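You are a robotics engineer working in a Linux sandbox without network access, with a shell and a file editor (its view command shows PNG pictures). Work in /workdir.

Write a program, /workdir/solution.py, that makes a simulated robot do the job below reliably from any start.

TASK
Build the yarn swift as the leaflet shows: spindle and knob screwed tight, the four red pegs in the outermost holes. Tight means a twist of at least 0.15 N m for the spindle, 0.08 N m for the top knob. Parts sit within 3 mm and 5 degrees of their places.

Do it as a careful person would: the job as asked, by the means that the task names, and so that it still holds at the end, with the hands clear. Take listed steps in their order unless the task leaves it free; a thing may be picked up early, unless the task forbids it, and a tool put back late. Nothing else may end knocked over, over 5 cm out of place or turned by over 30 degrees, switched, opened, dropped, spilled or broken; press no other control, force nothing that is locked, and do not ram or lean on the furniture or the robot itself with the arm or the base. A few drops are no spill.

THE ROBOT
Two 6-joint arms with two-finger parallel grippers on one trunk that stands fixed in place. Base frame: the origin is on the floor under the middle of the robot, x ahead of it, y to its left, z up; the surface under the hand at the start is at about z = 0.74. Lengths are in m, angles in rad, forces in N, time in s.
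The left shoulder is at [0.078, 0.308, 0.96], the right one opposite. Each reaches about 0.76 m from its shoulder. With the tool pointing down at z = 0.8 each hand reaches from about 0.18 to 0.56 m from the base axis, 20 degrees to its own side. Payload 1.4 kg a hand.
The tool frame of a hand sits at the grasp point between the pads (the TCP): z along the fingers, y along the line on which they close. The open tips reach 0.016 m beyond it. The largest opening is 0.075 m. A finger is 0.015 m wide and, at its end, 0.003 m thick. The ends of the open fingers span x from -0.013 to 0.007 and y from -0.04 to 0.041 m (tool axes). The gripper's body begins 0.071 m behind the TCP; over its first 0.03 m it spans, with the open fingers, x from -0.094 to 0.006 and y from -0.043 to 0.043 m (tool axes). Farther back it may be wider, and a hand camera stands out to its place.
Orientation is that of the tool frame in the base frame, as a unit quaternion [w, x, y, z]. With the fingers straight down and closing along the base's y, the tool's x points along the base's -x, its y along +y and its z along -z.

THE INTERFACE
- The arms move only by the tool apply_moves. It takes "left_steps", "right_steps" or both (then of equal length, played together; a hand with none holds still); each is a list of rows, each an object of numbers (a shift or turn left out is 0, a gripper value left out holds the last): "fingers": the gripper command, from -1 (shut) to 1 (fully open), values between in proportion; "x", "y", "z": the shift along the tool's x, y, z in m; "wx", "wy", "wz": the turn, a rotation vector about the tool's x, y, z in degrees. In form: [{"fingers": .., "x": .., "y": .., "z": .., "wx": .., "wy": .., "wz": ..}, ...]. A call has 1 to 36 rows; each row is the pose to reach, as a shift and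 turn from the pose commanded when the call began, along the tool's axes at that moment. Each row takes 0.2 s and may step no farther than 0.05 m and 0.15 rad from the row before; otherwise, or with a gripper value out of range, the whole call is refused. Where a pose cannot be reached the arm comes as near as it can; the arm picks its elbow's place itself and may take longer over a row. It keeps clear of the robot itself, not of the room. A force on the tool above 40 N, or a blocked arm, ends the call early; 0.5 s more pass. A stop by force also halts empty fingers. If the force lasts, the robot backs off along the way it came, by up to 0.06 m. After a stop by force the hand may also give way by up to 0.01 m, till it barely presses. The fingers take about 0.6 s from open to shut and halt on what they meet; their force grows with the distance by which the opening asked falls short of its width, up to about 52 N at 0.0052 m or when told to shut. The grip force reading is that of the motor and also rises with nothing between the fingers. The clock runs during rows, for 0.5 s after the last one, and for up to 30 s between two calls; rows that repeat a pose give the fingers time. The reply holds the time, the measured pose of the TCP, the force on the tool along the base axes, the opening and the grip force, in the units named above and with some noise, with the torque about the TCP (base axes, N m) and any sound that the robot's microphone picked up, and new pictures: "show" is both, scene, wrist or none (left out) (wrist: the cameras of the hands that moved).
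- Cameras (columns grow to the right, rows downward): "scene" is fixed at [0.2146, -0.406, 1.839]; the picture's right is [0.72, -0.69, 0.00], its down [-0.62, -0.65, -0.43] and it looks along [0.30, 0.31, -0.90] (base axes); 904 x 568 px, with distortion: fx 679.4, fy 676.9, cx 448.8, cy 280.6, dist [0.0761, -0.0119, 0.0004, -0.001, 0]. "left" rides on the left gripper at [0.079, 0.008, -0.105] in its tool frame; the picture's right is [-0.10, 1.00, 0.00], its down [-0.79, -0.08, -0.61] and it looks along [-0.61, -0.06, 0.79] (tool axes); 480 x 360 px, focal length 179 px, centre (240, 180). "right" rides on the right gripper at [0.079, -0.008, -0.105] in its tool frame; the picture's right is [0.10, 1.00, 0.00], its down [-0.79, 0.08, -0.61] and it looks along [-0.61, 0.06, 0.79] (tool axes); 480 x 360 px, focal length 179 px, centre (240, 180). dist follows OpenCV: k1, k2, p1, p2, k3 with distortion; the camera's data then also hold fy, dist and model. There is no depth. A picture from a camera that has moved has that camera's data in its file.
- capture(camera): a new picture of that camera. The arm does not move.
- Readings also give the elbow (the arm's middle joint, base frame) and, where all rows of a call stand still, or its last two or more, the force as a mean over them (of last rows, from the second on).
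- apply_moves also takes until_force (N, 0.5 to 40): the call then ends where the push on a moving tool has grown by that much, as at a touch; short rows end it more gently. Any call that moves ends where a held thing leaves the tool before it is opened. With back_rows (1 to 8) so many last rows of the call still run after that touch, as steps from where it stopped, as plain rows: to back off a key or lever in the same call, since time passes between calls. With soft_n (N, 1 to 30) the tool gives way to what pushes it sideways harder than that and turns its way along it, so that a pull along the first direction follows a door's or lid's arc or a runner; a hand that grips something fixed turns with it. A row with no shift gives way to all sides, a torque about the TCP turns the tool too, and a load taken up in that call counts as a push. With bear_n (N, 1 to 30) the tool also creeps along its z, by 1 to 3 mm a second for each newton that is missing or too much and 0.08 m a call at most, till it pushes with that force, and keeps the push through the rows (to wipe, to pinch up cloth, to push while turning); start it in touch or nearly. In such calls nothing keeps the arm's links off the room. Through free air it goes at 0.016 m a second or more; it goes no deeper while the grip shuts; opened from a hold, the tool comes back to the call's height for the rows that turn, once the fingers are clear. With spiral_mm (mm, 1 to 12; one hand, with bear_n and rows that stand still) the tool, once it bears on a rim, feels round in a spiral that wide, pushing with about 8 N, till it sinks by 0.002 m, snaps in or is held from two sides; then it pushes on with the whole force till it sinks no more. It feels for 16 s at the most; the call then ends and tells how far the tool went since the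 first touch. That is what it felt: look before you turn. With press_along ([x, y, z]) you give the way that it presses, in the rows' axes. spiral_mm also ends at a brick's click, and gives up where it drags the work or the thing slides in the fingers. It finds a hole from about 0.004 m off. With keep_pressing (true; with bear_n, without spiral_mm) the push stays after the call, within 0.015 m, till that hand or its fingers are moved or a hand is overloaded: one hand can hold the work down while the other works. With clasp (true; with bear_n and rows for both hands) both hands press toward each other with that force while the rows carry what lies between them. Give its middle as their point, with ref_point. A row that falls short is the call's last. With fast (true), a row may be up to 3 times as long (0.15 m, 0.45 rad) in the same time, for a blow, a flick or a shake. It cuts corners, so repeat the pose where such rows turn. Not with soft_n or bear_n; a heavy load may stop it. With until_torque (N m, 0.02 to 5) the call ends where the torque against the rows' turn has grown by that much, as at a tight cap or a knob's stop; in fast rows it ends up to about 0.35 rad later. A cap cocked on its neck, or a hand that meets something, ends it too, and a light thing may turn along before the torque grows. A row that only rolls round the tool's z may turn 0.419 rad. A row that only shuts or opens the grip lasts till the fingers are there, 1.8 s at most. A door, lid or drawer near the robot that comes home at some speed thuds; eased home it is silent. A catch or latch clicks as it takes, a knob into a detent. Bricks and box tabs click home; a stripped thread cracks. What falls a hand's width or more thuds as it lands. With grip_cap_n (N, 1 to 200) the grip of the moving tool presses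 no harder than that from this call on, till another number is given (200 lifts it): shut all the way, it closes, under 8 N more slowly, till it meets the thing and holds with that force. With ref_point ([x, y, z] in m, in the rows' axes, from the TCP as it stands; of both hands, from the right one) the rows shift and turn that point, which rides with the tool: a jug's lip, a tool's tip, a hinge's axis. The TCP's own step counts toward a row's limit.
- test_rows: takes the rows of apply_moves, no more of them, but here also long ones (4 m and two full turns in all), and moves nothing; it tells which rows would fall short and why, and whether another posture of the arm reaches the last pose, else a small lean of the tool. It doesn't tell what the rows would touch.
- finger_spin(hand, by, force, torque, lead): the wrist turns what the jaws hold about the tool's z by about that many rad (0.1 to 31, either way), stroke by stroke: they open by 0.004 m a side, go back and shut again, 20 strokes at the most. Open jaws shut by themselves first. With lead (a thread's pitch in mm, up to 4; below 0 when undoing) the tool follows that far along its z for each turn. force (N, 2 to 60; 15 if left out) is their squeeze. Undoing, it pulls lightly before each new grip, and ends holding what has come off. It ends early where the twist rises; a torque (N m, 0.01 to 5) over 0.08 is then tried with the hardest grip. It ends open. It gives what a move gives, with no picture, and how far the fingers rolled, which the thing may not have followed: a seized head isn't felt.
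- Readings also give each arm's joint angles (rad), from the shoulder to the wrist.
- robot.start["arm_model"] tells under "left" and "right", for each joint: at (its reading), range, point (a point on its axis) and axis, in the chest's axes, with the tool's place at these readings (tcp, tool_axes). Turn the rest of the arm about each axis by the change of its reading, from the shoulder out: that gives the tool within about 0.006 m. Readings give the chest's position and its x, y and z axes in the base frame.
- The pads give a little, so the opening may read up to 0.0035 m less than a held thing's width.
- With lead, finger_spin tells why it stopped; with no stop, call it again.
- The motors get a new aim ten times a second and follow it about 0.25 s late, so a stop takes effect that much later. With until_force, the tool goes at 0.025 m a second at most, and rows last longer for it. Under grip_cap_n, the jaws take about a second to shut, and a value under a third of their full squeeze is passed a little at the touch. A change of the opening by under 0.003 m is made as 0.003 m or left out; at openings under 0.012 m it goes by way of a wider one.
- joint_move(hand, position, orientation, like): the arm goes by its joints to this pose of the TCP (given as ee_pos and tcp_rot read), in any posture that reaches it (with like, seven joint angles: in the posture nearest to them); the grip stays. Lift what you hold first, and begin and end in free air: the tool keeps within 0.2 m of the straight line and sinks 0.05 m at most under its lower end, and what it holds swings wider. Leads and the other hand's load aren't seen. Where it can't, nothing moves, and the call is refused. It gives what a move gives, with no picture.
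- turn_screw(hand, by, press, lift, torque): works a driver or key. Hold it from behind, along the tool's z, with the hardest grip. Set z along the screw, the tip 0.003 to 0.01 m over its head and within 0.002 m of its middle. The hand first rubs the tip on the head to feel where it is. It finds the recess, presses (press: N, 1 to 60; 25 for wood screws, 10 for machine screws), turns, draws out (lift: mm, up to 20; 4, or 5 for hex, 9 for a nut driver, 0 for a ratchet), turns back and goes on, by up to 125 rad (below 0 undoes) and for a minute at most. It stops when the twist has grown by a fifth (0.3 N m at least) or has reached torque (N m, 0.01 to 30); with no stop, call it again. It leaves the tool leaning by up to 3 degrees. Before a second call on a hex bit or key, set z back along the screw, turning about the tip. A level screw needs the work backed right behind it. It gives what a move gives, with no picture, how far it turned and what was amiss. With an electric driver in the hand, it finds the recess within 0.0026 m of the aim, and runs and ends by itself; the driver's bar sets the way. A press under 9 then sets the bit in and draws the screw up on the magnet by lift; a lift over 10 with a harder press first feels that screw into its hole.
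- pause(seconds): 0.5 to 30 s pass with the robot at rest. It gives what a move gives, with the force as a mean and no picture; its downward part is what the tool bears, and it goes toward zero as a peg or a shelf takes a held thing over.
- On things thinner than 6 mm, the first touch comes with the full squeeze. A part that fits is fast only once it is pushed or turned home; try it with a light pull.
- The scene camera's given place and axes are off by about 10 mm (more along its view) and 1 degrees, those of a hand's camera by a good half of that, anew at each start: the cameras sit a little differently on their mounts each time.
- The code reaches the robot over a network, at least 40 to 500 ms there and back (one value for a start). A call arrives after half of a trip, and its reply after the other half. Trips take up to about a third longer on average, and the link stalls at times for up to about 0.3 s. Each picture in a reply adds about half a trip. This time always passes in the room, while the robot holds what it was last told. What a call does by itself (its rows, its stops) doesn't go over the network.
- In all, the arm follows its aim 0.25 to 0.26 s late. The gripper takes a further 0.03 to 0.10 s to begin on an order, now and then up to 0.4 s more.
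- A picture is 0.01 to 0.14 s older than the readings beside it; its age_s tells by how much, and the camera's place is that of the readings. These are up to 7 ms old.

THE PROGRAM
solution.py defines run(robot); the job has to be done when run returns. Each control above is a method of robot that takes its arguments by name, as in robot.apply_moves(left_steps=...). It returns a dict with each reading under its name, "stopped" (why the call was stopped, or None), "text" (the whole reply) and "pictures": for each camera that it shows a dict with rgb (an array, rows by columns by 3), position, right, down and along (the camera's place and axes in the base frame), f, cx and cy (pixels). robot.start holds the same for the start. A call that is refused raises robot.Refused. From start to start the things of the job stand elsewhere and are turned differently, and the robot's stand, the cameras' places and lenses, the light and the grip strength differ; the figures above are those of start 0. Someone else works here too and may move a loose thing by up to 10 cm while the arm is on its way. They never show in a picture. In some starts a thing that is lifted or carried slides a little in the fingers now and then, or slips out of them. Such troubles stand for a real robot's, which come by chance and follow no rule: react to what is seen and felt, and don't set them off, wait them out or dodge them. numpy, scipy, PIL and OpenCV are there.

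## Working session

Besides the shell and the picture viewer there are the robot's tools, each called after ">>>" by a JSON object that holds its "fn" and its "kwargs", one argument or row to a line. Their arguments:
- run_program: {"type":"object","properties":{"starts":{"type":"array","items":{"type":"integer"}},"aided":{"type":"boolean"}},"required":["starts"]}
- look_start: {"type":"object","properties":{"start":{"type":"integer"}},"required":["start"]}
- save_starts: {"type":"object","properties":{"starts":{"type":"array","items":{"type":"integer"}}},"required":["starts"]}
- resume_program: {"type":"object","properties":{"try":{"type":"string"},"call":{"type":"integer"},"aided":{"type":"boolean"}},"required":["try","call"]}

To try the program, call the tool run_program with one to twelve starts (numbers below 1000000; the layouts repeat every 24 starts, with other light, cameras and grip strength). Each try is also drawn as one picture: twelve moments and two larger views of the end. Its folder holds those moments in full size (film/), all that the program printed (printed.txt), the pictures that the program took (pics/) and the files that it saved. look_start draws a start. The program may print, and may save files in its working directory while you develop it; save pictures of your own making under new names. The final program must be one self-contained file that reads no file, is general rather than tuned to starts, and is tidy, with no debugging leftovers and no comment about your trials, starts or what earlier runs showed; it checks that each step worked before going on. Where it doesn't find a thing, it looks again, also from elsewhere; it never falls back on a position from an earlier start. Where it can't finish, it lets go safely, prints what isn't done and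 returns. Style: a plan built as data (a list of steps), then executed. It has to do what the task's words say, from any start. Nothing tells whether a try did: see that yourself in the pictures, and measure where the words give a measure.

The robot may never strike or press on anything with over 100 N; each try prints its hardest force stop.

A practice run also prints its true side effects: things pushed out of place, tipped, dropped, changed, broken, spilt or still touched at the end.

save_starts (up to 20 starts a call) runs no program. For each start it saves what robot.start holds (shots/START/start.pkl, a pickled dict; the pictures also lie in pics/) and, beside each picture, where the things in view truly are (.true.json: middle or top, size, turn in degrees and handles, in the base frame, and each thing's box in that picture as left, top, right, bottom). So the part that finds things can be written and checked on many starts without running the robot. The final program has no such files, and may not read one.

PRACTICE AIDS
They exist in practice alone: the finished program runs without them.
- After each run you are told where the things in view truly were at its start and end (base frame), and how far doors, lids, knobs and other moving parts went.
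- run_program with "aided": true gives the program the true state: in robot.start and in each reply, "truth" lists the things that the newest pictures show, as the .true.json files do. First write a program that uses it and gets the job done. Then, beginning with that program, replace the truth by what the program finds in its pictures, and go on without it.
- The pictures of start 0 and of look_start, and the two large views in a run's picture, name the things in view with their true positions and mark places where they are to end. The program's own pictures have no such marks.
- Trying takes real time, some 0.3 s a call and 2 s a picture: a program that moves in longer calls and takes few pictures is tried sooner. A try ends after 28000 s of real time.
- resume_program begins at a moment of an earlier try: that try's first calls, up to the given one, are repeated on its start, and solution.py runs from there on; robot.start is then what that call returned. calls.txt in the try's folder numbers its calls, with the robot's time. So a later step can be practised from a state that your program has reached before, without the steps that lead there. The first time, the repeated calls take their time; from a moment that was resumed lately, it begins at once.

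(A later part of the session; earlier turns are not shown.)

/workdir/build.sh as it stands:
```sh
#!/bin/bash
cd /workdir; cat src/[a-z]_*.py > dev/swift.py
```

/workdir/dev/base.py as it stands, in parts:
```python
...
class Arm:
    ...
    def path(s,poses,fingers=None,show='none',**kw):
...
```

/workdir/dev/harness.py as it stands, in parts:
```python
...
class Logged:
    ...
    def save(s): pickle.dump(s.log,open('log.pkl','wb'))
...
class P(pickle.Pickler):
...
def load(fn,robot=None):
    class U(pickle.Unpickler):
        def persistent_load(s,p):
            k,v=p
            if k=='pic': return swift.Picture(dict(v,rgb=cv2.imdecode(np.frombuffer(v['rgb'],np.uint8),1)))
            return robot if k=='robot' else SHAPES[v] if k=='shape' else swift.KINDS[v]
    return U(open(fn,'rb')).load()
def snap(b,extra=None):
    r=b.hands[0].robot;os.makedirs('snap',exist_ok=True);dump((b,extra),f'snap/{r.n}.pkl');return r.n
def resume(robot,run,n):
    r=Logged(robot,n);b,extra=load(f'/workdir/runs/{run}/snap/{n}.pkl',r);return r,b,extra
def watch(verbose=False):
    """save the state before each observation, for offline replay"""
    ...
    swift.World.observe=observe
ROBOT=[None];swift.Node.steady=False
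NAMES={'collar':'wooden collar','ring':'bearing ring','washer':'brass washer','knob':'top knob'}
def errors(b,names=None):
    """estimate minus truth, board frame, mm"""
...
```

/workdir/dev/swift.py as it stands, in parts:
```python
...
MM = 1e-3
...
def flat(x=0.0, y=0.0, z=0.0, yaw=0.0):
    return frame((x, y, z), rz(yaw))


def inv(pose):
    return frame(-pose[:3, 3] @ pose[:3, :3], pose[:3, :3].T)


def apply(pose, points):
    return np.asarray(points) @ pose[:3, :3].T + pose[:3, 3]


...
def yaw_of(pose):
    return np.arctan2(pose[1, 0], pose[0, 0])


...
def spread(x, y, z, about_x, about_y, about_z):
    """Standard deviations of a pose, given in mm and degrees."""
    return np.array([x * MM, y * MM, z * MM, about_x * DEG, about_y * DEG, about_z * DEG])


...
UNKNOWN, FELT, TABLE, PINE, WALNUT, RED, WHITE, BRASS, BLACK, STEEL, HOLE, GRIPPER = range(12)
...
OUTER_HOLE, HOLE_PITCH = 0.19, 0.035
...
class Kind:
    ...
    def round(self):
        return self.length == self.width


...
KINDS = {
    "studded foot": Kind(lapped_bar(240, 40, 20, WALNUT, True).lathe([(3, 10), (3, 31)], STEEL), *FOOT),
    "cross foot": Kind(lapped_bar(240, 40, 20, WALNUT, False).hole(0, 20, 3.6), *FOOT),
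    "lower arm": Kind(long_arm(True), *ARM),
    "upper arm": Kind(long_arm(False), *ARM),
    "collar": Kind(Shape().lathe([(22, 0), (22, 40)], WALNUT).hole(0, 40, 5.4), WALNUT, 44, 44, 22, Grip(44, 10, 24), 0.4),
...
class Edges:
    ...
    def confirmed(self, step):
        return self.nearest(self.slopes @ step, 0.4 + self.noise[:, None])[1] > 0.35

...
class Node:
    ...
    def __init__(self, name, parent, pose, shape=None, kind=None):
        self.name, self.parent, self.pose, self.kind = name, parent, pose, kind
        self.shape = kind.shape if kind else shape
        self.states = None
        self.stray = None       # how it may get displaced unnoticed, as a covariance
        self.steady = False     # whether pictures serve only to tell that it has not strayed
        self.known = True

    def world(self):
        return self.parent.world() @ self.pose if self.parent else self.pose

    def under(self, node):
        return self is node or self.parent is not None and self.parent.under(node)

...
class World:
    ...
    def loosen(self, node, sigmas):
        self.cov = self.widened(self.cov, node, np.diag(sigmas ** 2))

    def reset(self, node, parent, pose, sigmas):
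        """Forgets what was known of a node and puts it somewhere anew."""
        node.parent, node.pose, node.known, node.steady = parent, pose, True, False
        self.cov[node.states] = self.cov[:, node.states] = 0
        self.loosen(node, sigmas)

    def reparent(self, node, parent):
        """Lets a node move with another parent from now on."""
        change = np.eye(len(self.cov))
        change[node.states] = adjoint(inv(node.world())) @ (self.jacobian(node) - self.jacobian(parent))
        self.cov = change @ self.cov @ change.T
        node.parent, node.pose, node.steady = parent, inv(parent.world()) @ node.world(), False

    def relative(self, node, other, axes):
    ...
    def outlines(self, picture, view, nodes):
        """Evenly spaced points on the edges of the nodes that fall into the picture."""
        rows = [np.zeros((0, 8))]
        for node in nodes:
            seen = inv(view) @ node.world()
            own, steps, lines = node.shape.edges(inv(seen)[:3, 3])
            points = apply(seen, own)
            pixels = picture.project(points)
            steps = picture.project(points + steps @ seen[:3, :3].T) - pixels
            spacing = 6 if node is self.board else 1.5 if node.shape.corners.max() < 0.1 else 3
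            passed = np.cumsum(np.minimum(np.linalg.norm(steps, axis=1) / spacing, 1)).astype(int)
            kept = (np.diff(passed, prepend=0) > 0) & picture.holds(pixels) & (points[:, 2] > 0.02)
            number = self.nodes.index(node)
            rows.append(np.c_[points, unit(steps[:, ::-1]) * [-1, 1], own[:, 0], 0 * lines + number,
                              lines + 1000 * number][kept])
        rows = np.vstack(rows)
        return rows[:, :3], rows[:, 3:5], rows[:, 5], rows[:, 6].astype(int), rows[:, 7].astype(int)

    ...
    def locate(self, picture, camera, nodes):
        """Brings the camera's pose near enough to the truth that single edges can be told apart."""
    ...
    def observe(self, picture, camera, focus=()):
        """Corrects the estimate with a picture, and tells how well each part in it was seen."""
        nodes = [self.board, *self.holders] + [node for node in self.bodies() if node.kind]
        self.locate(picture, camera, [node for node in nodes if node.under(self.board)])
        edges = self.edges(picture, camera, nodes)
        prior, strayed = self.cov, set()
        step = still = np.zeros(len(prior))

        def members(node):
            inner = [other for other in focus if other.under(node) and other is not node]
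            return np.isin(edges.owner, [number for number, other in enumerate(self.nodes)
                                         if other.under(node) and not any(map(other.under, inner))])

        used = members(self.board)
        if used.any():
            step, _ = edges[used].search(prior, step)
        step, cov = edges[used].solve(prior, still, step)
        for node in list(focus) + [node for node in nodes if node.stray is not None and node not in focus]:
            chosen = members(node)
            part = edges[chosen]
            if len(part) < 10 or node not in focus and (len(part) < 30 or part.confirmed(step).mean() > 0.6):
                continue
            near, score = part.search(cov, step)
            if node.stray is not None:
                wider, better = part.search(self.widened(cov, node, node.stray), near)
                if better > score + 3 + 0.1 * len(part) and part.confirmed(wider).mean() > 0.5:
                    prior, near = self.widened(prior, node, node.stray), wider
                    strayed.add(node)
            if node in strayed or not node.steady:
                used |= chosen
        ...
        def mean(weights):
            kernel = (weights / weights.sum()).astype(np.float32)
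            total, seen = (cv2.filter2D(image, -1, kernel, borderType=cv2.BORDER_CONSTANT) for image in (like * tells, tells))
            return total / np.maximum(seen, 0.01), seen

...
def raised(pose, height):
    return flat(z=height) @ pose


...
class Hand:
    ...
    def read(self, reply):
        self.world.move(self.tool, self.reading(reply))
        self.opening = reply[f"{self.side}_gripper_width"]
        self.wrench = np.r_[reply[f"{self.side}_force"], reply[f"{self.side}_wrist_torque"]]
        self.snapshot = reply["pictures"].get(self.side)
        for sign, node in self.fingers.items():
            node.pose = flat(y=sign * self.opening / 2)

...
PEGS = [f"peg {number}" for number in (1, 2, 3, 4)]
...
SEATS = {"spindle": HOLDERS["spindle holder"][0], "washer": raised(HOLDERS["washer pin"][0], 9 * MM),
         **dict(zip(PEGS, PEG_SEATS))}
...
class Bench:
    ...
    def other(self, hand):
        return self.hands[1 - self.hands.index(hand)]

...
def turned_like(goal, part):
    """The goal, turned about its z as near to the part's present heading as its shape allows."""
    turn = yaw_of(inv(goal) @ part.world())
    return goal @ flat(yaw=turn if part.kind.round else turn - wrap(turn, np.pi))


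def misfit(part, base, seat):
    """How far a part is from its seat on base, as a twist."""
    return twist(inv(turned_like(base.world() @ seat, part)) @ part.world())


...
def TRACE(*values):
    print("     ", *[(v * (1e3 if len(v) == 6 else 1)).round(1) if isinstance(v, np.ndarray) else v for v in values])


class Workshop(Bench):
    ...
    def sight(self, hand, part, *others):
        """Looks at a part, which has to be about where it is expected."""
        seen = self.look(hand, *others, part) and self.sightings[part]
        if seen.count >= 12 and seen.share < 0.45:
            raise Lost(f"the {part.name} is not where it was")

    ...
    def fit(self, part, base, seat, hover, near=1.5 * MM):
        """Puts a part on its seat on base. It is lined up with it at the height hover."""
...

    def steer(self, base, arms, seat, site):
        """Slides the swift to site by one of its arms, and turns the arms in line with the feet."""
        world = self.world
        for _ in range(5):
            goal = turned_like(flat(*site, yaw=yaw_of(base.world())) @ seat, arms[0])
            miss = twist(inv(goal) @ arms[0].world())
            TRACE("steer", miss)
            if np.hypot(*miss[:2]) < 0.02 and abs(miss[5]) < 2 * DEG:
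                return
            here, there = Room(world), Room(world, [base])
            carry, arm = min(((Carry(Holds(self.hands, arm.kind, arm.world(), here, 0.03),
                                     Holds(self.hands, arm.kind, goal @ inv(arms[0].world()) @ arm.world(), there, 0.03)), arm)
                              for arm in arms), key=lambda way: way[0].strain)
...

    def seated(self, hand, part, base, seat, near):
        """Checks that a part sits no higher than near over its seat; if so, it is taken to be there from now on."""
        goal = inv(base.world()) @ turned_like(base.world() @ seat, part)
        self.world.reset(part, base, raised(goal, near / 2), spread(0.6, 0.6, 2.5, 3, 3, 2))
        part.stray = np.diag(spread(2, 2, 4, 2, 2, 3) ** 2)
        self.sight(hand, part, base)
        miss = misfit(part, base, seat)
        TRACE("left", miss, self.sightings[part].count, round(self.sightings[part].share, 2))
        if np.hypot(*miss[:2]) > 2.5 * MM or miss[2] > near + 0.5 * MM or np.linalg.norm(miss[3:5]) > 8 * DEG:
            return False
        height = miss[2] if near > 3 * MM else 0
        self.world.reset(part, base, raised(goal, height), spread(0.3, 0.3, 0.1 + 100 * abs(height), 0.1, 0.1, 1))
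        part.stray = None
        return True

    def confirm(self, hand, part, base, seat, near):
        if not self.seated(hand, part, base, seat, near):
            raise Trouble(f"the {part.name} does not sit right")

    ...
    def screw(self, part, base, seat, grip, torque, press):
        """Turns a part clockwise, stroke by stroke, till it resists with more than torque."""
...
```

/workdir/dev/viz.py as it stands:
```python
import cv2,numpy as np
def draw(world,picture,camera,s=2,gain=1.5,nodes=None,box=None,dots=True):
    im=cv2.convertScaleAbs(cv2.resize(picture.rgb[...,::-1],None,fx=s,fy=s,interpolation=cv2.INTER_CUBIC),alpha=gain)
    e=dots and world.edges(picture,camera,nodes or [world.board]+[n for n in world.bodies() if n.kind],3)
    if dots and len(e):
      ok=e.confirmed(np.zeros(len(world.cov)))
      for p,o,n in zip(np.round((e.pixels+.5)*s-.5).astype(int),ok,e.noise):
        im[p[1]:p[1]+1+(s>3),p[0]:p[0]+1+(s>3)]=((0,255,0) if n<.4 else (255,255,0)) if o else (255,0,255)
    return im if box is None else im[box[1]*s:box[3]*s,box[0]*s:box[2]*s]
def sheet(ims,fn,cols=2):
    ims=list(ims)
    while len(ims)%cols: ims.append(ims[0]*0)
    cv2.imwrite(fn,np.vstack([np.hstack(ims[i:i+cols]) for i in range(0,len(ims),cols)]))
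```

View /workdir/tmp/w.png

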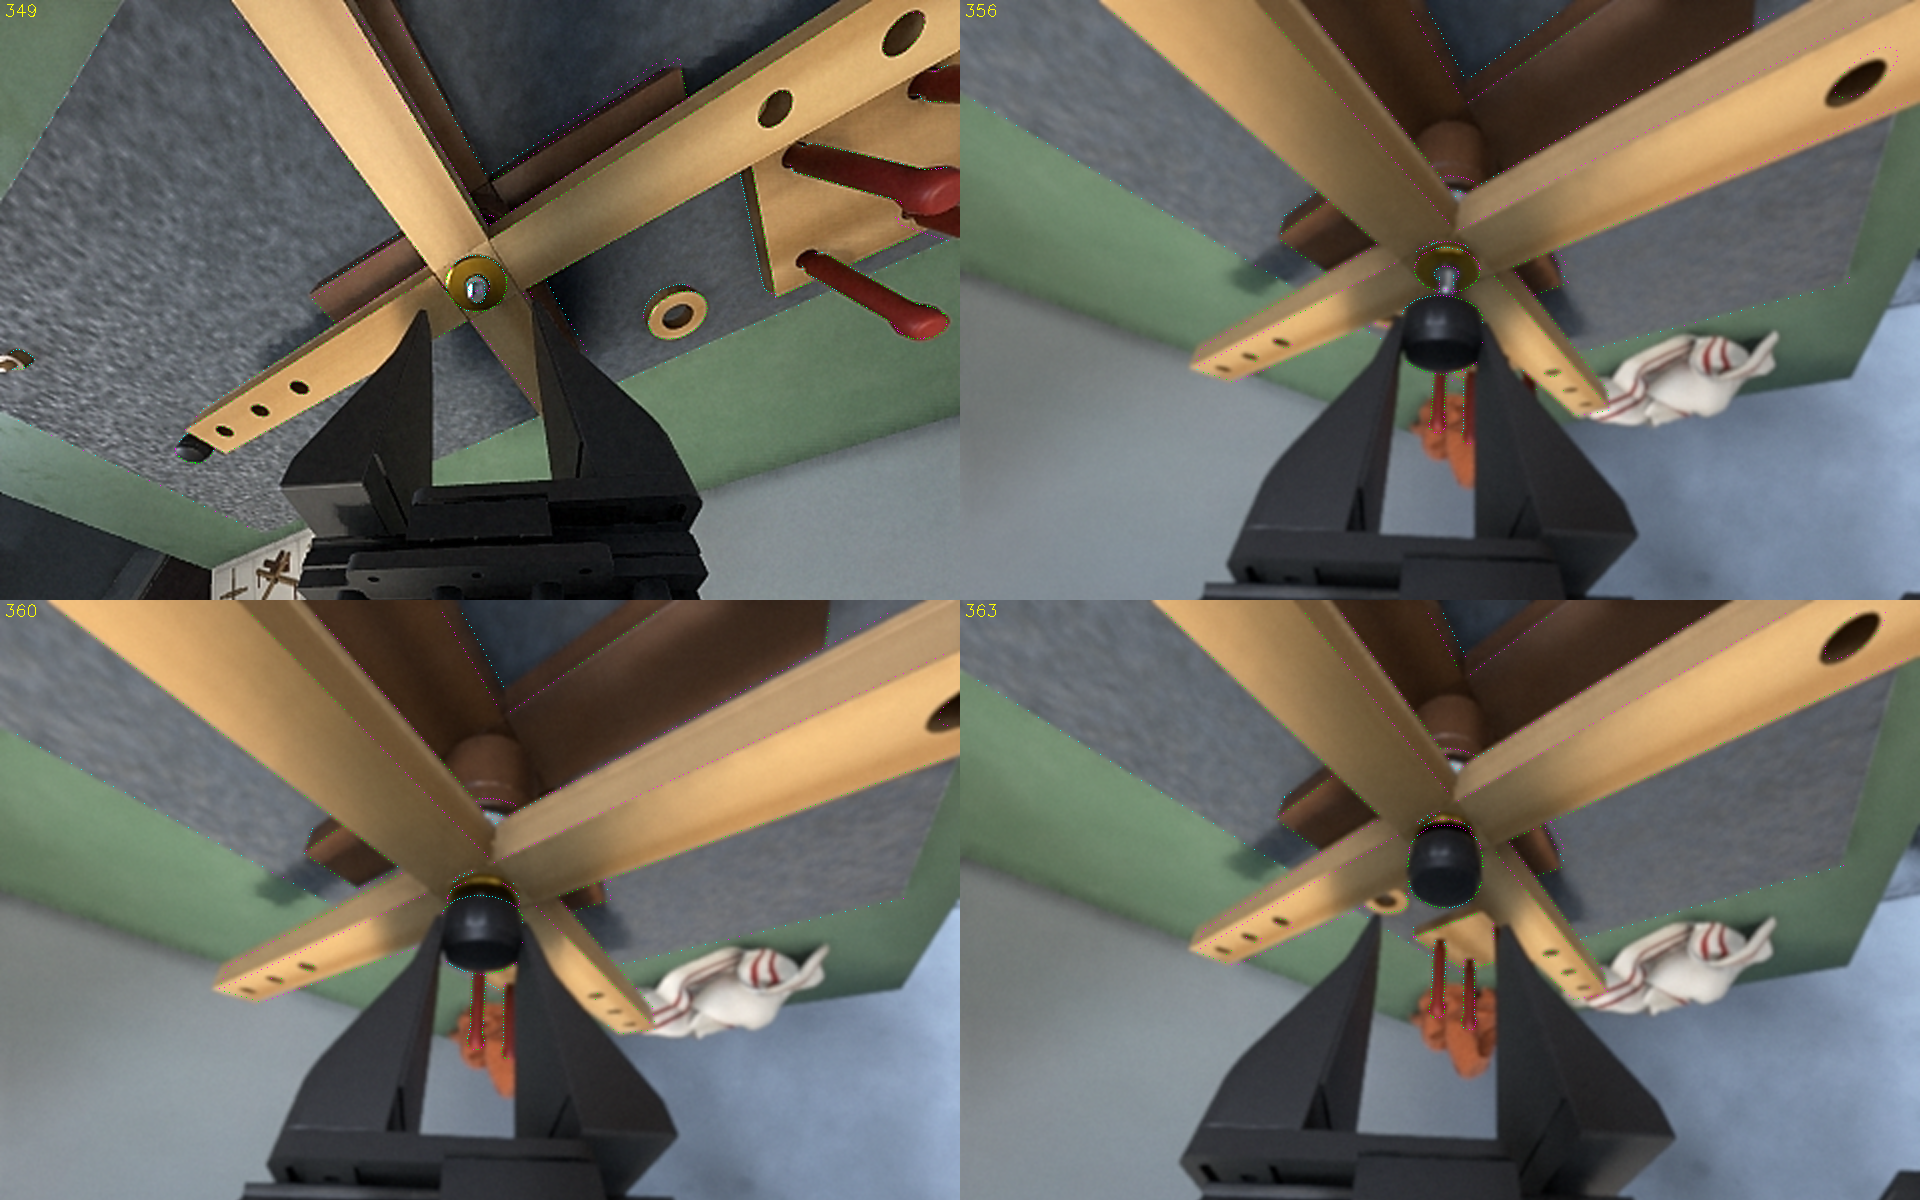

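```bash
cd /workdir && python - <<'E'
p='src/c_vision.py';s=open(p).read()
s=s.replace('''        self.steady = False     # whether pictures serve only to tell that it has not strayed
''','''        self.play = None        # how far it may wander from one picture to the next, as standard deviations
        self.steady = False     # whether pictures serve only to tell that it has not strayed
''')
s=s.replace('''        node.parent, node.pose, node.known, node.steady = parent, pose, True, False
''','''        node.parent, node.pose, node.known, node.steady, node.play = parent, pose, True, False, None
''')
s=s.replace('''        node.parent, node.pose, node.steady = parent, inv(parent.world()) @ node.world(), False
''','''        node.parent, node.pose, node.steady, node.play = parent, inv(parent.world()) @ node.world(), False, None
''')
s=s.replace('''        self.locate(picture, camera, [node for node in nodes if node.under(self.board)])
        edges = self.edges(picture, camera, nodes)
''','''        for node in nodes:
            if node.play is not None:
                self.loosen(node, node.play)
        self.locate(picture, camera, [node for node in nodes if node.under(self.board)])
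        edges = self.edges(picture, camera, nodes)
''')
s=s.replace('''        def members(node):
            inner = [other for other in focus if other.under(node) and other is not node]
''','''        def members(node, apart):
            inner = [other for other in apart if other.under(node) and other is not node]
''')
s=s.replace('''        used = members(self.board)
''','''        used = members(self.board, focus)
''')
s=s.replace('''        for node in list(focus) + [node for node in nodes if node.stray is not None and node not in focus]:
            chosen = members(node)
''','''        movable = [node for node in nodes if node in focus or node.stray is not None]
        for node in sorted(movable, key=lambda node: not any(map(node.under, focus))):
            chosen = members(node, movable)
''')
s=s.replace('''            if len(part) < 10 or node not in focus and (len(part) < 30 or part.confirmed(step).mean() > 0.6):
''','''            if len(part) < 10 or used[chosen].all() and (len(part) < 30 or part.confirmed(step).mean() > 0.6):
''')
open(p,'w').write(s)
p='src/g_skills.py';s=open(p).read()
old=s[s.index('    def seated(self'):s.index('    def confirm(self')]
new='''    def seated(self, hand, part, base, seat, near):
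        """Checks that a part sits no higher than near over its seat; if so, it is taken to be there from now on."""
        goal = inv(base.world()) @ turned_like(base.world() @ seat, part)
        tilt = 4 if part.kind.material == BRASS else 1
        self.world.reset(part, base, raised(goal, near / 2), spread(0.6, 0.6, 2.5, tilt, tilt, 2))
        part.stray = np.diag(spread(2, 2, 4, 1, 1, 3) ** 2)
        self.sight(hand, part, base)
        miss = misfit(part, base, seat)
        TRACE("left", miss, self.sightings[part].count, round(self.sightings[part].share, 2))
        if np.hypot(*miss[:2]) > 2.5 * MM or miss[2] > near + 0.5 * MM:
            return False
        height = miss[2] if near > 3 * MM else 0
        self.world.reset(part, base, goal @ flat(z=height, yaw=miss[5]), spread(0.3, 0.3, 0.1 + 100 * abs(height), 0.1, 0.1, 1))
        part.stray = np.diag(spread(0, 0, 0, 0, 0, 8) ** 2) if part.name == "lower arm" else None
        part.play = None if part.kind.round else spread(0.05, 0.05, 0, 0.02, 0.02, 0.4)
        return True

'''
s=s.replace(old,new);open(p,'w').write(s)
E
sed -i 's/^ROBOT=\[None\];swift.Node.steady=False/ROBOT=[None];swift.Node.steady=False;swift.Node.play=None/' dev/harness.py
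./build.sh; cat > solution.py <<'E'
import sys,time; sys.path.insert(0,'/workdir/dev')
from swift import *
from harness import *
def tr(name): 
    t=ROBOT[0].seen[name][0];return t['centre'],t['yaw'],t['tilt']
def run(robot):
    robot,b,_=resume(robot,'037_start9',363);ROBOT[0]=robot;W=b.world;watch(True);P=b.parts;base=P['studded foot'];arms=[P['lower arm'],P['upper arm']]
    t0=time.time()
    def done(k): print('==',k,snap(b),round(time.time()-t0),tr(NAMES.get(k,k)),tr('studded foot'),errors(b,[k,'studded foot']))
    try:
        for k in ('lower arm','upper arm','cross foot'): P[k].play=spread(.05,.05,0,.02,.02,.4);W.loosen(P[k],spread(0,0,0,0,0,1.5))
        arms[0].stray=np.diag(spread(0,0,0,0,0,8)**2);W.loosen(base,spread(0,0,0,0,0,2))
        b.confirm(b.hands[0],P['knob'],base,flat(z=.089),7.5*MM);done('knob')
        b.screw(P['knob'],base,flat(z=.089),KINDS['knob'].grip,.2,8);done('knob')
    except Trouble as e: print(e)
    finally: robot.save();print(robot.n);snap(b)
E
```

```text
(no output)
```

>>> {"fn": "resume_program", "kwargs": {
  "try": "037_start9",
  "call": 363,
  "aided": true
}}

```text
start 9: the program ran to its end; ended at 1141 s after 116 calls; force stops 0; side effects: none; picture: runs/038_start9/film.png
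truly, at the start (base frame, m): studded foot middle [0.485, 0.0, 0.763], turned -90.0 degrees; cross foot middle [0.475, -0.335, 0.758], turned 0.0 degrees; wooden collar middle [0.576, -0.112, 0.768], turned 89.0 degrees; bearing ring middle [0.472, -0.403, 0.744], turned 140.0 degrees; lower arm middle [0.278, 0.0, 0.757], turned -90.0 degrees; upper arm middle [0.338, 0.0, 0.757], turned -90.0 degrees; brass washer middle [0.305, -0.27, 0.758], turned -90.0 degrees; skein peg middle [0.56, 0.325, 0.796], turned -90.0 degrees; skein peg middle [0.49, 0.325, 0.796], turned -90.0 degrees; skein peg middle [0.56, 0.27, 0.796], turned -90.0 degrees; skein peg middle [0.49, 0.27, 0.796], turned -90.0 degrees; spindle middle [0.56, 0.19, 0.788], turned -90.0 degrees; top knob middle [0.45, -0.255, 0.757], turned -90.0 degrees; tea towel middle [0.402, 0.501, 0.76], its own corners [[0.445, 0.488, 0.741], [0.481, 0.608, 0.742], [0.404, 0.588, 0.742], [0.287, 0.444, 0.741]], 24% lying open; work board middle [0.43, 0.0, 0.752], turned -90.0 degrees
truly, at the end (base frame, m): studded foot middle [0.432, 0.106, 0.764], turned -112.0 degrees; cross foot middle [0.432, 0.106, 0.758], turned -21.0 degrees; wooden collar middle [0.432, 0.107, 0.788], turned 86.0 degrees; lower arm middle [0.432, 0.107, 0.825], turned -107.0 degrees; upper arm middle [0.432, 0.107, 0.825], turned 161.0 degrees; skein peg middle [0.56, 0.325, 0.796], turned -90.0 degrees; skein peg middle [0.49, 0.325, 0.796], turned -90.0 degrees; skein peg middle [0.56, 0.27, 0.796], turned -90.0 degrees; skein peg middle [0.499, 0.268, 0.796], turned -89.0 degrees; top knob middle [0.432, 0.106, 0.848], turned -74.0 degrees; work board middle [0.43, 0.0, 0.752], turned -90.0 degrees; tea towel middle [0.402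, 0.501, 0.76], its own corners [[0.445, 0.488, 0.741], [0.481, 0.608, 0.742], [0.404, 0.588, 0.742], [0.287, 0.444, 0.741]], 24% lying open
   look[364] all 0.77 tool [-0.   0.  -0.6 -0.  -0.1 -0. ] studded foot 21 0.95 cross foot 13 0.92 STRAYED knob 87 0.82
      left [  1.5   0.2   5.6  16.8 -26.7   0.2] 87 0.82
== knob 364 2 ([0.427, 0.106, 0.854], -56.0, 0) ([0.427, 0.106, 0.764], -95.0, 0) studd [0, 1, -1] knob [0, 1, -2]
   look[366] all 0.87 tool [-0.7  0.5 -0.4 -0.7 -2.4 -3.9] knob 56 0.75
   look[367] all 0.86 tool [ 0.1  0.7 -0.2 -3.5  2.5 -2.6] knob 69 0.74
   look[368] all 0.85 tool [ 0.   0.1 -0.7  1.8 -1.2  1.3] knob 78 0.95
      shut [-0.7  0.1 -2.3]
      shut [ 0.6 -0.6  1.4]
      shut [-0.3  0.2  0.4]
      stroke 6.4 [0.04, 0.04, 0.05]
      shut [0.8 0.1 0.2]
      stroke 5.9 [0.04, 0.08, 0.05]
      shut [ 0.   0.9 -1.8]
      shut [ 0.7 -1.2  2.4]
      shut [-0.3  0.6 -0.6]
      stroke 5.3 [0.05, 0.05, 0.03]
      shut [ 0.1 -1.1 -0.1]
      stroke 4.8 [0.03, 0.04, 0.09]
   look[401] all 0.78 tool [ 0.9 -0.4 -0.4  0.   4.7 -4.3] studded foot 57 0.95 knob 80 0.57
      shut [-1.1 -0.6  1.1]
      stroke 4.2 [0.06, 0.06, 0.0]
      shut [ 0.2 -0.3  0.7]
      stroke 3.7 [0.02, 0.07, 0.04]
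      shut [ 0.1 -0.1 -0.3]
      stroke 3.1 [0.06, 0.07, 0.06]
      shut [-0.2  0.5 -1.7]
      shut [0.3 0.3 1. ]
      stroke 2.6 [0.05, 0.07, 0.05]
   look[431] all 0.77 tool [ 1.  -0.2 -0.3 -0.6  4.3 -4.3] studded foot 55 0.98 knob 79 0.52
      shut [-0.1 -0.1 -0.5]
      stroke 2.1 [0.02, 0.02, 0.04, 0.03, 0.03, 0.07, 0.05, 0.07, 0.07]
      shut [-0.2 -0.8  1.1]
      stroke 1.5 [0.09, 0.02, 0.04, 0.05, 0.05, 0.05, 0.06, 0.07, 0.04]
      shut [-0.3 -0.3 -0.1]
      stroke 1.0 [0.09, 0.05, 0.04, 0.05, 0.04, 0.08, 0.1, 0.04, 0.13]
      shut [-0.4 -0.  -0.2]
      stroke 0.4 [0.23]
   look[476] all 0.82 tool [-0.9  0.6 -0.6  3.   3.4 -0.7] studded foot 35 0.74 knob 81 0.85
   look[479] all 0.86 tool [-0.7 -0.2  0.6 -1.3  0.2 -1.1] studded foot 63 1.00 knob 65 0.83
      left [ 0.3 -1.  -0.1 -8.   2.9  0. ] 65 0.83
== knob 479 343 ([0.432, 0.106, 0.848], -74.0, 0) ([0.432, 0.106, 0.764], -112.0, 0) studd [-1, 0, 0] knob [-1, 0, -1]
479
```

```bash
cd /workdir && python - <<'E'
import pickle
for run in ('027','029'):
    import glob
    L=pickle.load(open(glob.glob(f'runs/{run}_*/log.pkl')[0],'rb'))
    last=None
    for n,name,kw,r in L:
        tr=r.get('truth')
        if tr and n<165:
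            tr=tr['things'] if isinstance(tr,dict) else tr
            v=[(t['name'][:4],t['centre'][2],t.get('yaw')) for t in tr if t['name'] in('spindle','studded foot')]
            if v!=last and (n<52 or n>135): print(run,n,v)
            last=v
p='src/g_skills.py';s=open(p).read()
s=s.replace('''    def steer(self, base, arms, seat, site):
        """Slides the swift to site by one of its arms, and turns the arms in line with the feet."""''','''    def steer(self, base, arms, seat, site):
        """Slides the swift by one of its arms and turns them, till the lower one is over the pose site."""''')
s=s.replace("goal = turned_like(flat(*site, yaw=yaw_of(base.world())) @ seat, arms[0])","goal = turned_like(site @ seat, arms[0])")
open(p,'w').write(s)
E
./build.sh; cat > solution.py <<'E'
import sys,time; sys.path.insert(0,'/workdir/dev')
from swift import *
from harness import *
def tr(name): 
    return [(t['centre'],t['yaw'],t['tilt']) for t in ROBOT[0].seen[name]]
def run(robot):
    robot,b,_=resume(robot,'038_start9',479);ROBOT[0]=robot;W=b.world;watch(True);P=b.parts;base=P['studded foot'];arms=[P['lower arm'],P['upper arm']]
    t0=time.time()
    def done(k): print('==',k,snap(b),round(time.time()-t0),tr('skein peg'),tr('lower arm'),tr('studded foot'),errors(b,[k,'studded foot']))
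    try:
        b.steer(base,arms,flat(z=.068),flat(*np.clip(apply(W.trunk.world(),[.41,.12,0])[:2],(-.05,-.05),(.015,.12)),yaw=np.pi/2));done('lower arm')
        for k in PEGS:
            W.reset(P[k],W.board,SEATS[k],spread(.7,.7,.1,1.5,1.5,0));P[k].stray=None
        holes=[(a,flat(x=s*OUTER_HOLE,z=-.002)) for a in arms for s in (1,-1)]
        holes.sort(key=lambda h:(h[0].world()@h[1])[1,3])
        for k,(a,seat) in zip(PEGS,holes):
            print((a.world()@seat)[:3,3])
            b.fit(P[k],a,seat,.024);done(k)
    except Trouble as e: print(e)
    finally: robot.save();print(robot.n);snap(b)
E
```

```text
027 32 [('stud', 0.763, -90.0), ('spin', 0.788, -90.0)]
027 37 [('stud', 0.763, -90.0), ('spin', 0.807, -90.0)]
027 38 [('stud', 0.763, -90.0), ('spin', 0.839, -120.0)]
027 39 [('stud', 0.763, -90.0), ('spin', 0.824, -120.0)]
027 40 [('stud', 0.763, -90.0), ('spin', 0.82, -120.0)]
027 41 [('stud', 0.764, -90.0), ('spin', 0.814, -120.0)]
027 43 [('stud', 0.763, -90.0), ('spin', 0.814, -120.0)]
029 45 [('stud', 0.763, -90.0), ('spin', 0.814, -120.0)]
029 136 [('stud', 0.763, -90.0), ('spin', 0.809, 134.0)]
029 137 [('stud', 0.763, -90.0), ('spin', 0.808, 85.0)]
029 138 [('stud', 0.764, -90.0), ('spin', 0.808, 85.0)]
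029 139 [('stud', 0.763, -90.0), ('spin', 0.808, 85.0)]
029 144 [('stud', 0.764, -90.0), ('spin', 0.809, 85.0)]
029 145 [('stud', 0.763, -90.0), ('spin', 0.808, 36.0)]
029 146 [('stud', 0.763, -90.0), ('spin', 0.808, -13.0)]
029 147 [('stud', 0.764, -91.0), ('spin', 0.808, -62.0)]
029 148 [('stud', 0.764, -92.0), ('spin', 0.808, -112.0)]
029 156 [('stud', 0.764, -92.0), ('spin', 0.808, -147.0)]
029 157 [('stud', 0.764, -92.0), ('spin', 0.808, -148.0)]
```

>>> {"fn": "resume_program", "kwargs": {
  "try": "038_start9",
  "call": 479,
  "aided": true
}}

```text
start 9: the program ran to its end; ended at 1291 s after 77 calls; force stops 0; side effects: ys peg3 is still touched; picture: runs/039_start9/film.png
truly, at the start (base frame, m): studded foot middle [0.485, 0.0, 0.763], turned -90.0 degrees; cross foot middle [0.475, -0.335, 0.758], turned 0.0 degrees; wooden collar middle [0.576, -0.112, 0.768], turned 89.0 degrees; bearing ring middle [0.472, -0.403, 0.744], turned 140.0 degrees; lower arm middle [0.278, 0.0, 0.757], turned -90.0 degrees; upper arm middle [0.338, 0.0, 0.757], turned -90.0 degrees; brass washer middle [0.305, -0.27, 0.758], turned -90.0 degrees; skein peg middle [0.56, 0.325, 0.796], turned -90.0 degrees; skein peg middle [0.49, 0.325, 0.796], turned -90.0 degrees; skein peg middle [0.56, 0.27, 0.796], turned -90.0 degrees; skein peg middle [0.49, 0.27, 0.796], turned -90.0 degrees; spindle middle [0.56, 0.19, 0.788], turned -90.0 degrees; top knob middle [0.45, -0.255, 0.757], turned -90.0 degrees; tea towel middle [0.402, 0.501, 0.76], its own corners [[0.445, 0.488, 0.741], [0.481, 0.608, 0.742], [0.404, 0.588, 0.742], [0.287, 0.444, 0.741]], 24% lying open; work board middle [0.43, 0.0, 0.752], turned -90.0 degrees
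truly, at the end (base frame, m): studded foot middle [0.43, 0.109, 0.764], turned -111.0 degrees; cross foot middle [0.43, 0.109, 0.758], turned -20.0 degrees; wooden collar middle [0.43, 0.109, 0.788], turned 88.0 degrees; lower arm middle [0.43, 0.108, 0.826], turned -98.0 degrees; upper arm middle [0.43, 0.109, 0.826], turned 172.0 degrees; skein peg middle [0.56, 0.325, 0.796], turned -90.0 degrees; skein peg middle [0.56, 0.27, 0.796], turned -90.0 degrees; skein peg middle [0.403, -0.082, 0.869], turned -138.0 degrees; top knob middle [0.43, 0.109, 0.848], turned -73.0 degrees; work board middle [0.43, 0.0, 0.752], turned -90.0 degrees; swift leaflet middle [0.731, -0.335, 0.873], turned -90.0 degrees
, 0.825], -90.0, 0)] [([0.43, 0.11, 0.764], -111.0, 0)] studd [-1, 0, -1] lower [-1, 0, 0]
[-0.   -0.08  0.07]
      carry peg 1 left 1.52 1.52 False
   look[497] all 0.88 tool [ 0.9 -2.3  0.9  8.1  2.3  0.8] peg 1 82 0.85
   look[498] all 0.93 tool [-1.   1.1 -0.5  1.1 -0.3 -2.4] peg 1 86 0.78
   look[499] all 0.89 tool [-0.2 -0.1 -0.2  1.   1.4  2.3] peg 1 62 0.79
      shut [ 1.5 -0.3  1.5]
      shut [-0.7  0.7 -0.1]
   look[502] all 0.92 tool [ 0.8 -0.8  1.   5.5  2.2  0.1] peg 1 75 0.85
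   look[503] all 0.93 tool [ 1.4  2.2 -0.5 -4.3  4.2 -5.5] lower arm 130 0.99 peg 1 87 0.83
   look[504] all 0.94 tool [ 0.4 -0.2 -0.1 -0.3  0.8  0.2] lower arm 136 0.99 peg 1 86 0.84
   look[508] all 0.63 tool [ 0.  -1.1 -1.8 -8.8  3.2  0.2] lower arm 148 0.26 peg 1 68 0.88
   look[512] all 0.67 tool [ 0.5  0.  -2.1 -9.8  4.7 -5.7] lower arm 150 0.39 peg 1 68 0.84
   look[516] all 0.74 tool [ 0.7 -0.6 -2.3 -6.2  4.1 -1.9] lower arm 152 0.64 peg 1 72 0.88
   look[520] all 0.76 tool [ 0.6 -0.3 -1.4 -6.3  3.2 -3.2] lower arm 153 0.67 STRAYED peg 1 72 0.88
   look[524] all 0.75 tool [ 0.5  0.3 -1.4 -3.8  3.1 -4.6] lower arm 157 0.61 peg 1 71 0.87
   look[528] all 0.80 tool [ 0.  -2.2 -1.4 -0.9  2.4  0.3] lower arm 159 0.77 peg 1 73 0.88
   look[532] all 0.82 tool [ 0.3  0.  -0.6 -4.5  1.9 -1.8] lower arm 157 0.81 peg 1 73 0.86
   look[536] all 0.79 tool [ 0.4 -0.9 -1.6 -2.5  3.4 -1.9] lower arm 159 0.79 peg 1 73 0.88
   look[540] all 0.82 tool [ 0.3  0.9 -0.8 -4.2  2.4 -5.1] lower arm 159 0.84 peg 1 74 0.88
   look[544] all 0.87 tool [ 0.5  0.9 -0.8 -4.4  1.8 -3.9] lower arm 155 0.88 peg 1 73 0.85
   look[548] all 0.82 tool [ 0.3 -0.6 -0.8 -1.1  1.6  0.7] lower arm 161 0.80 peg 1 70 0.87
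   look[552] all 0.86 tool [ 0.1 -0.  -0.6 -2.   0.8 -1.4] lower arm 156 0.88 peg 1 73 0.85
   look[556] all 0.87 tool [ 0.5 -1.1  0.   0.9  2.2  1.1] lower arm 158 0.88 peg 1 73 0.86
      16.8(0.5,-0.7) 9.7(1.2,-1.9) 9.6(7.0,-2.3) 9.5(1.6,-2.7) 10.6(1.0,-1.5) 11.6(4.8,0.4) 11.4(0.4,-1.1) 12.6(1.0,0.3) 14.0(2.7,0.6) 12.2(0.7,0.1) 14.4(1.1,-0.4) 14.6(2.5,0.4) 13.6(0.4,1.0) 13.6(1.3,-0.3) 13.7(2.8,0.7) 15.3(1.1,0.5) 14.5(-0.5,-0.4) 15.9(2.0,-0.5) 16.0(0.8,-1.3) 15.8(-0.5,-0.0) 16.6(1.1,1.9) 16.4(-1.0,-1.0) 15.8(-0.2,0.7) 16.8(0.6,-0.1) 16.4(-0.2,-1.8) 17.5(-0.9,-0.3) 17.0(1.0,-0.4) 16.7(-0.6,0.8) 16.7(1.5,1.3) 17.9(-0.8,0.9) 17.7(-0.6,0.7) 17.0(0.9,-1.1) 16.7(0.1,-0.2) 18.0(1.6,0.1) 17.8(0.1,-1.8) 18.0(-1.0,0.4) 18.4(1.6,-0.6) 17.7(-0.6,-0.9) 18.5(-0.9,0.0)
the peg 1 does not go home
556
```

```bash
cd /workdir && python dev/show.py 039 504 508 512 556 -s 2 -c 2 -b 0,0,480,300; python - <<'E'
import pickle,numpy as np
L=pickle.load(open('runs/039_start9/log.pkl','rb'))
for n,name,kw,r in L:
    tr=r.get('truth')
    if tr and 502<n<522 or n>552:
        tr=tr['things'] if isinstance(tr,dict) else tr
        print(n,np.round(r.get('left_force',[0]),1),r.get('left_gripper_width'),[(t['name'][:5],t['centre'],t.get('yaw'),t.get('tilt')) for t in tr if t['name'] in('skein peg','lower arm','studded foot') and t['centre'][1]<.2])
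E
```

```text
504 {'board': (71, 0.99), 'washer pin': (33, 0.94), 'lower arm': (136, 0.99), 'peg 1': (86, 0.84)}
508 {'board': (73, 0.96), 'washer pin': (33, 0.97), 'lower arm': (148, 0.26), 'peg 1': (68, 0.88)}
512 {'board': (72, 0.89), 'washer pin': (34, 0.88), 'lower arm': (150, 0.4), 'peg 1': (68, 0.84)}
556 {'board': (68, 0.88), 'washer pin': (34, 0.82), 'cross foot': (32, 1.0), 'lower arm': (158, 0.88), 'peg 1': (73, 0.86)}
503 [-6.7  7.6 -2.9] 0.013 [('studd', [0.43, 0.11, 0.764], -111.0, 0), ('lower', [0.43, 0.11, 0.825], -90.0, 0), ('skein', [0.434, -0.085, 0.899], -139.0, 10)]
504 [ 1.7 -1.3  0.9] 0.013 [('studd', [0.43, 0.11, 0.764], -111.0, 0), ('lower', [0.43, 0.11, 0.825], -90.0, 0), ('skein', [0.433, -0.083, 0.883], -139.0, 11)]
505 [ 0.7 -0.1  1. ] 0.013 [('studd', [0.43, 0.11, 0.764], -111.0, 0), ('lower', [0.43, 0.11, 0.825], -90.0, 2), ('skein', [0.433, -0.084, 0.876], -139.0, 11)]
506 [-1.7  2.6  1. ] 0.013 [('studd', [0.43, 0.11, 0.764], -111.0, 0), ('lower', [0.43, 0.109, 0.826], -89.0, 4), ('skein', [0.434, -0.084, 0.869], -139.0, 11)]
507 [ 2.7 -1.6  5. ] 0.013 [('studd', [0.43, 0.11, 0.764], -111.0, 0), ('lower', [0.43, 0.109, 0.826], -89.0, 5), ('skein', [0.436, -0.085, 0.867], -139.0, 10)]
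508 [0] None [('studd', [0.43, 0.11, 0.764], -111.0, 0), ('lower', [0.43, 0.109, 0.826], -89.0, 5), ('skein', [0.436, -0.085, 0.867], -139.0, 10)]
509 [ 2.6 -2.5  4.8] 0.013 [('studd', [0.43, 0.11, 0.764], -111.0, 0), ('lower', [0.43, 0.109, 0.826], -90.0, 5), ('skein', [0.431, -0.083, 0.867], -139.0, 10)]
510 [ 0.8 -0.3  3.9] 0.013 [('studd', [0.43, 0.11, 0.764], -111.0, 0), ('lower', [0.43, 0.109, 0.826], -90.0, 4), ('skein', [0.43, -0.083, 0.869], -139.0, 10)]
511 [-0.8  1.1  3.6] 0.013 [('studd', [0.43, 0.11, 0.764], -111.0, 0), ('lower', [0.43, 0.109, 0.826], -90.0, 5), ('skein', [0.43, -0.082, 0.868], -139.0, 10)]
512 [0] None [('studd', [0.43, 0.11, 0.764], -111.0, 0), ('lower', [0.43, 0.109, 0.826], -90.0, 5), ('skein', [0.43, -0.082, 0.868], -139.0, 10)]
513 [0.5 0.3 3.2] 0.013 [('studd', [0.43, 0.11, 0.764], -111.0, 0), ('lower', [0.43, 0.109, 0.826], -91.0, 4), ('skein', [0.425, -0.083, 0.868], -139.0, 10)]
514 [ 0.6 -1.4  4. ] 0.013 [('studd', [0.43, 0.11, 0.764], -111.0, 0), ('lower', [0.43, 0.109, 0.826], -92.0, 4), ('skein', [0.425, -0.083, 0.869], -139.0, 10)]
515 [ 1.9 -1.5  2.8] 0.013 [('studd', [0.43, 0.11, 0.764], -111.0, 0), ('lower', [0.43, 0.109, 0.826], -92.0, 4), ('skein', [0.425, -0.082, 0.869], -139.0, 10)]
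516 [0] None [('studd', [0.43, 0.11, 0.764], -111.0, 0), ('lower', [0.43, 0.109, 0.826], -92.0, 4), ('skein', [0.425, -0.082, 0.869], -139.0, 10)]
517 [ 3.5 -3.1  5. ] 0.013 [('studd', [0.43, 0.109, 0.764], -111.0, 0), ('lower', [0.431, 0.109, 0.826], -92.0, 5), ('skein', [0.422, -0.082, 0.867], -139.0, 10)]
518 [-0.1  1.   2.8] 0.013 [('studd', [0.43, 0.109, 0.764], -111.0, 0), ('lower', [0.431, 0.109, 0.826], -92.0, 4), ('skein', [0.422, -0.083, 0.87], -139.0, 10)]
519 [ 1.5 -2.2  3.7] 0.013 [('studd', [0.43, 0.109, 0.764], -111.0, 0), ('lower', [0.431, 0.109, 0.826], -93.0, 4), ('skein', [0.42, -0.082, 0.869], -139.0, 10)]
520 [0] None [('studd', [0.43, 0.109, 0.764], -111.0, 0), ('lower', [0.431, 0.109, 0.826], -93.0, 4), ('skein', [0.42, -0.082, 0.869], -139.0, 10)]
521 [ 1.6 -1.6  3.5] 0.013 [('studd', [0.43, 0.109, 0.764], -111.0, 0), ('lower', [0.431, 0.109, 0.826], -94.0, 4), ('skein', [0.417, -0.081, 0.868], -138.0, 10)]
553 [ 0.5 -1.3  3.5] 0.013 [('studd', [0.43, 0.109, 0.764], -111.0, 0), ('lower', [0.43, 0.108, 0.826], -97.0, 4), ('skein', [0.406, -0.082, 0.869], -138.0, 10)]
554 [ 2.8 -2.5  4.5] 0.013 [('studd', [0.43, 0.109, 0.764], -111.0, 0), ('lower', [0.43, 0.108, 0.826], -97.0, 4), ('skein', [0.405, -0.082, 0.868], -138.0, 11)]
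555 [ 0.3 -0.2  3.1] 0.013 [('studd', [0.43, 0.109, 0.764], -111.0, 0), ('lower', [0.43, 0.108, 0.826], -98.0, 4), ('skein', [0.403, -0.082, 0.869], -138.0, 11)]
556 [0] None [('studd', [0.43, 0.109, 0.764], -111.0, 0), ('lower', [0.43, 0.108, 0.826], -98.0, 4), ('skein', [0.403, -0.082, 0.869], -138.0, 11)]
```

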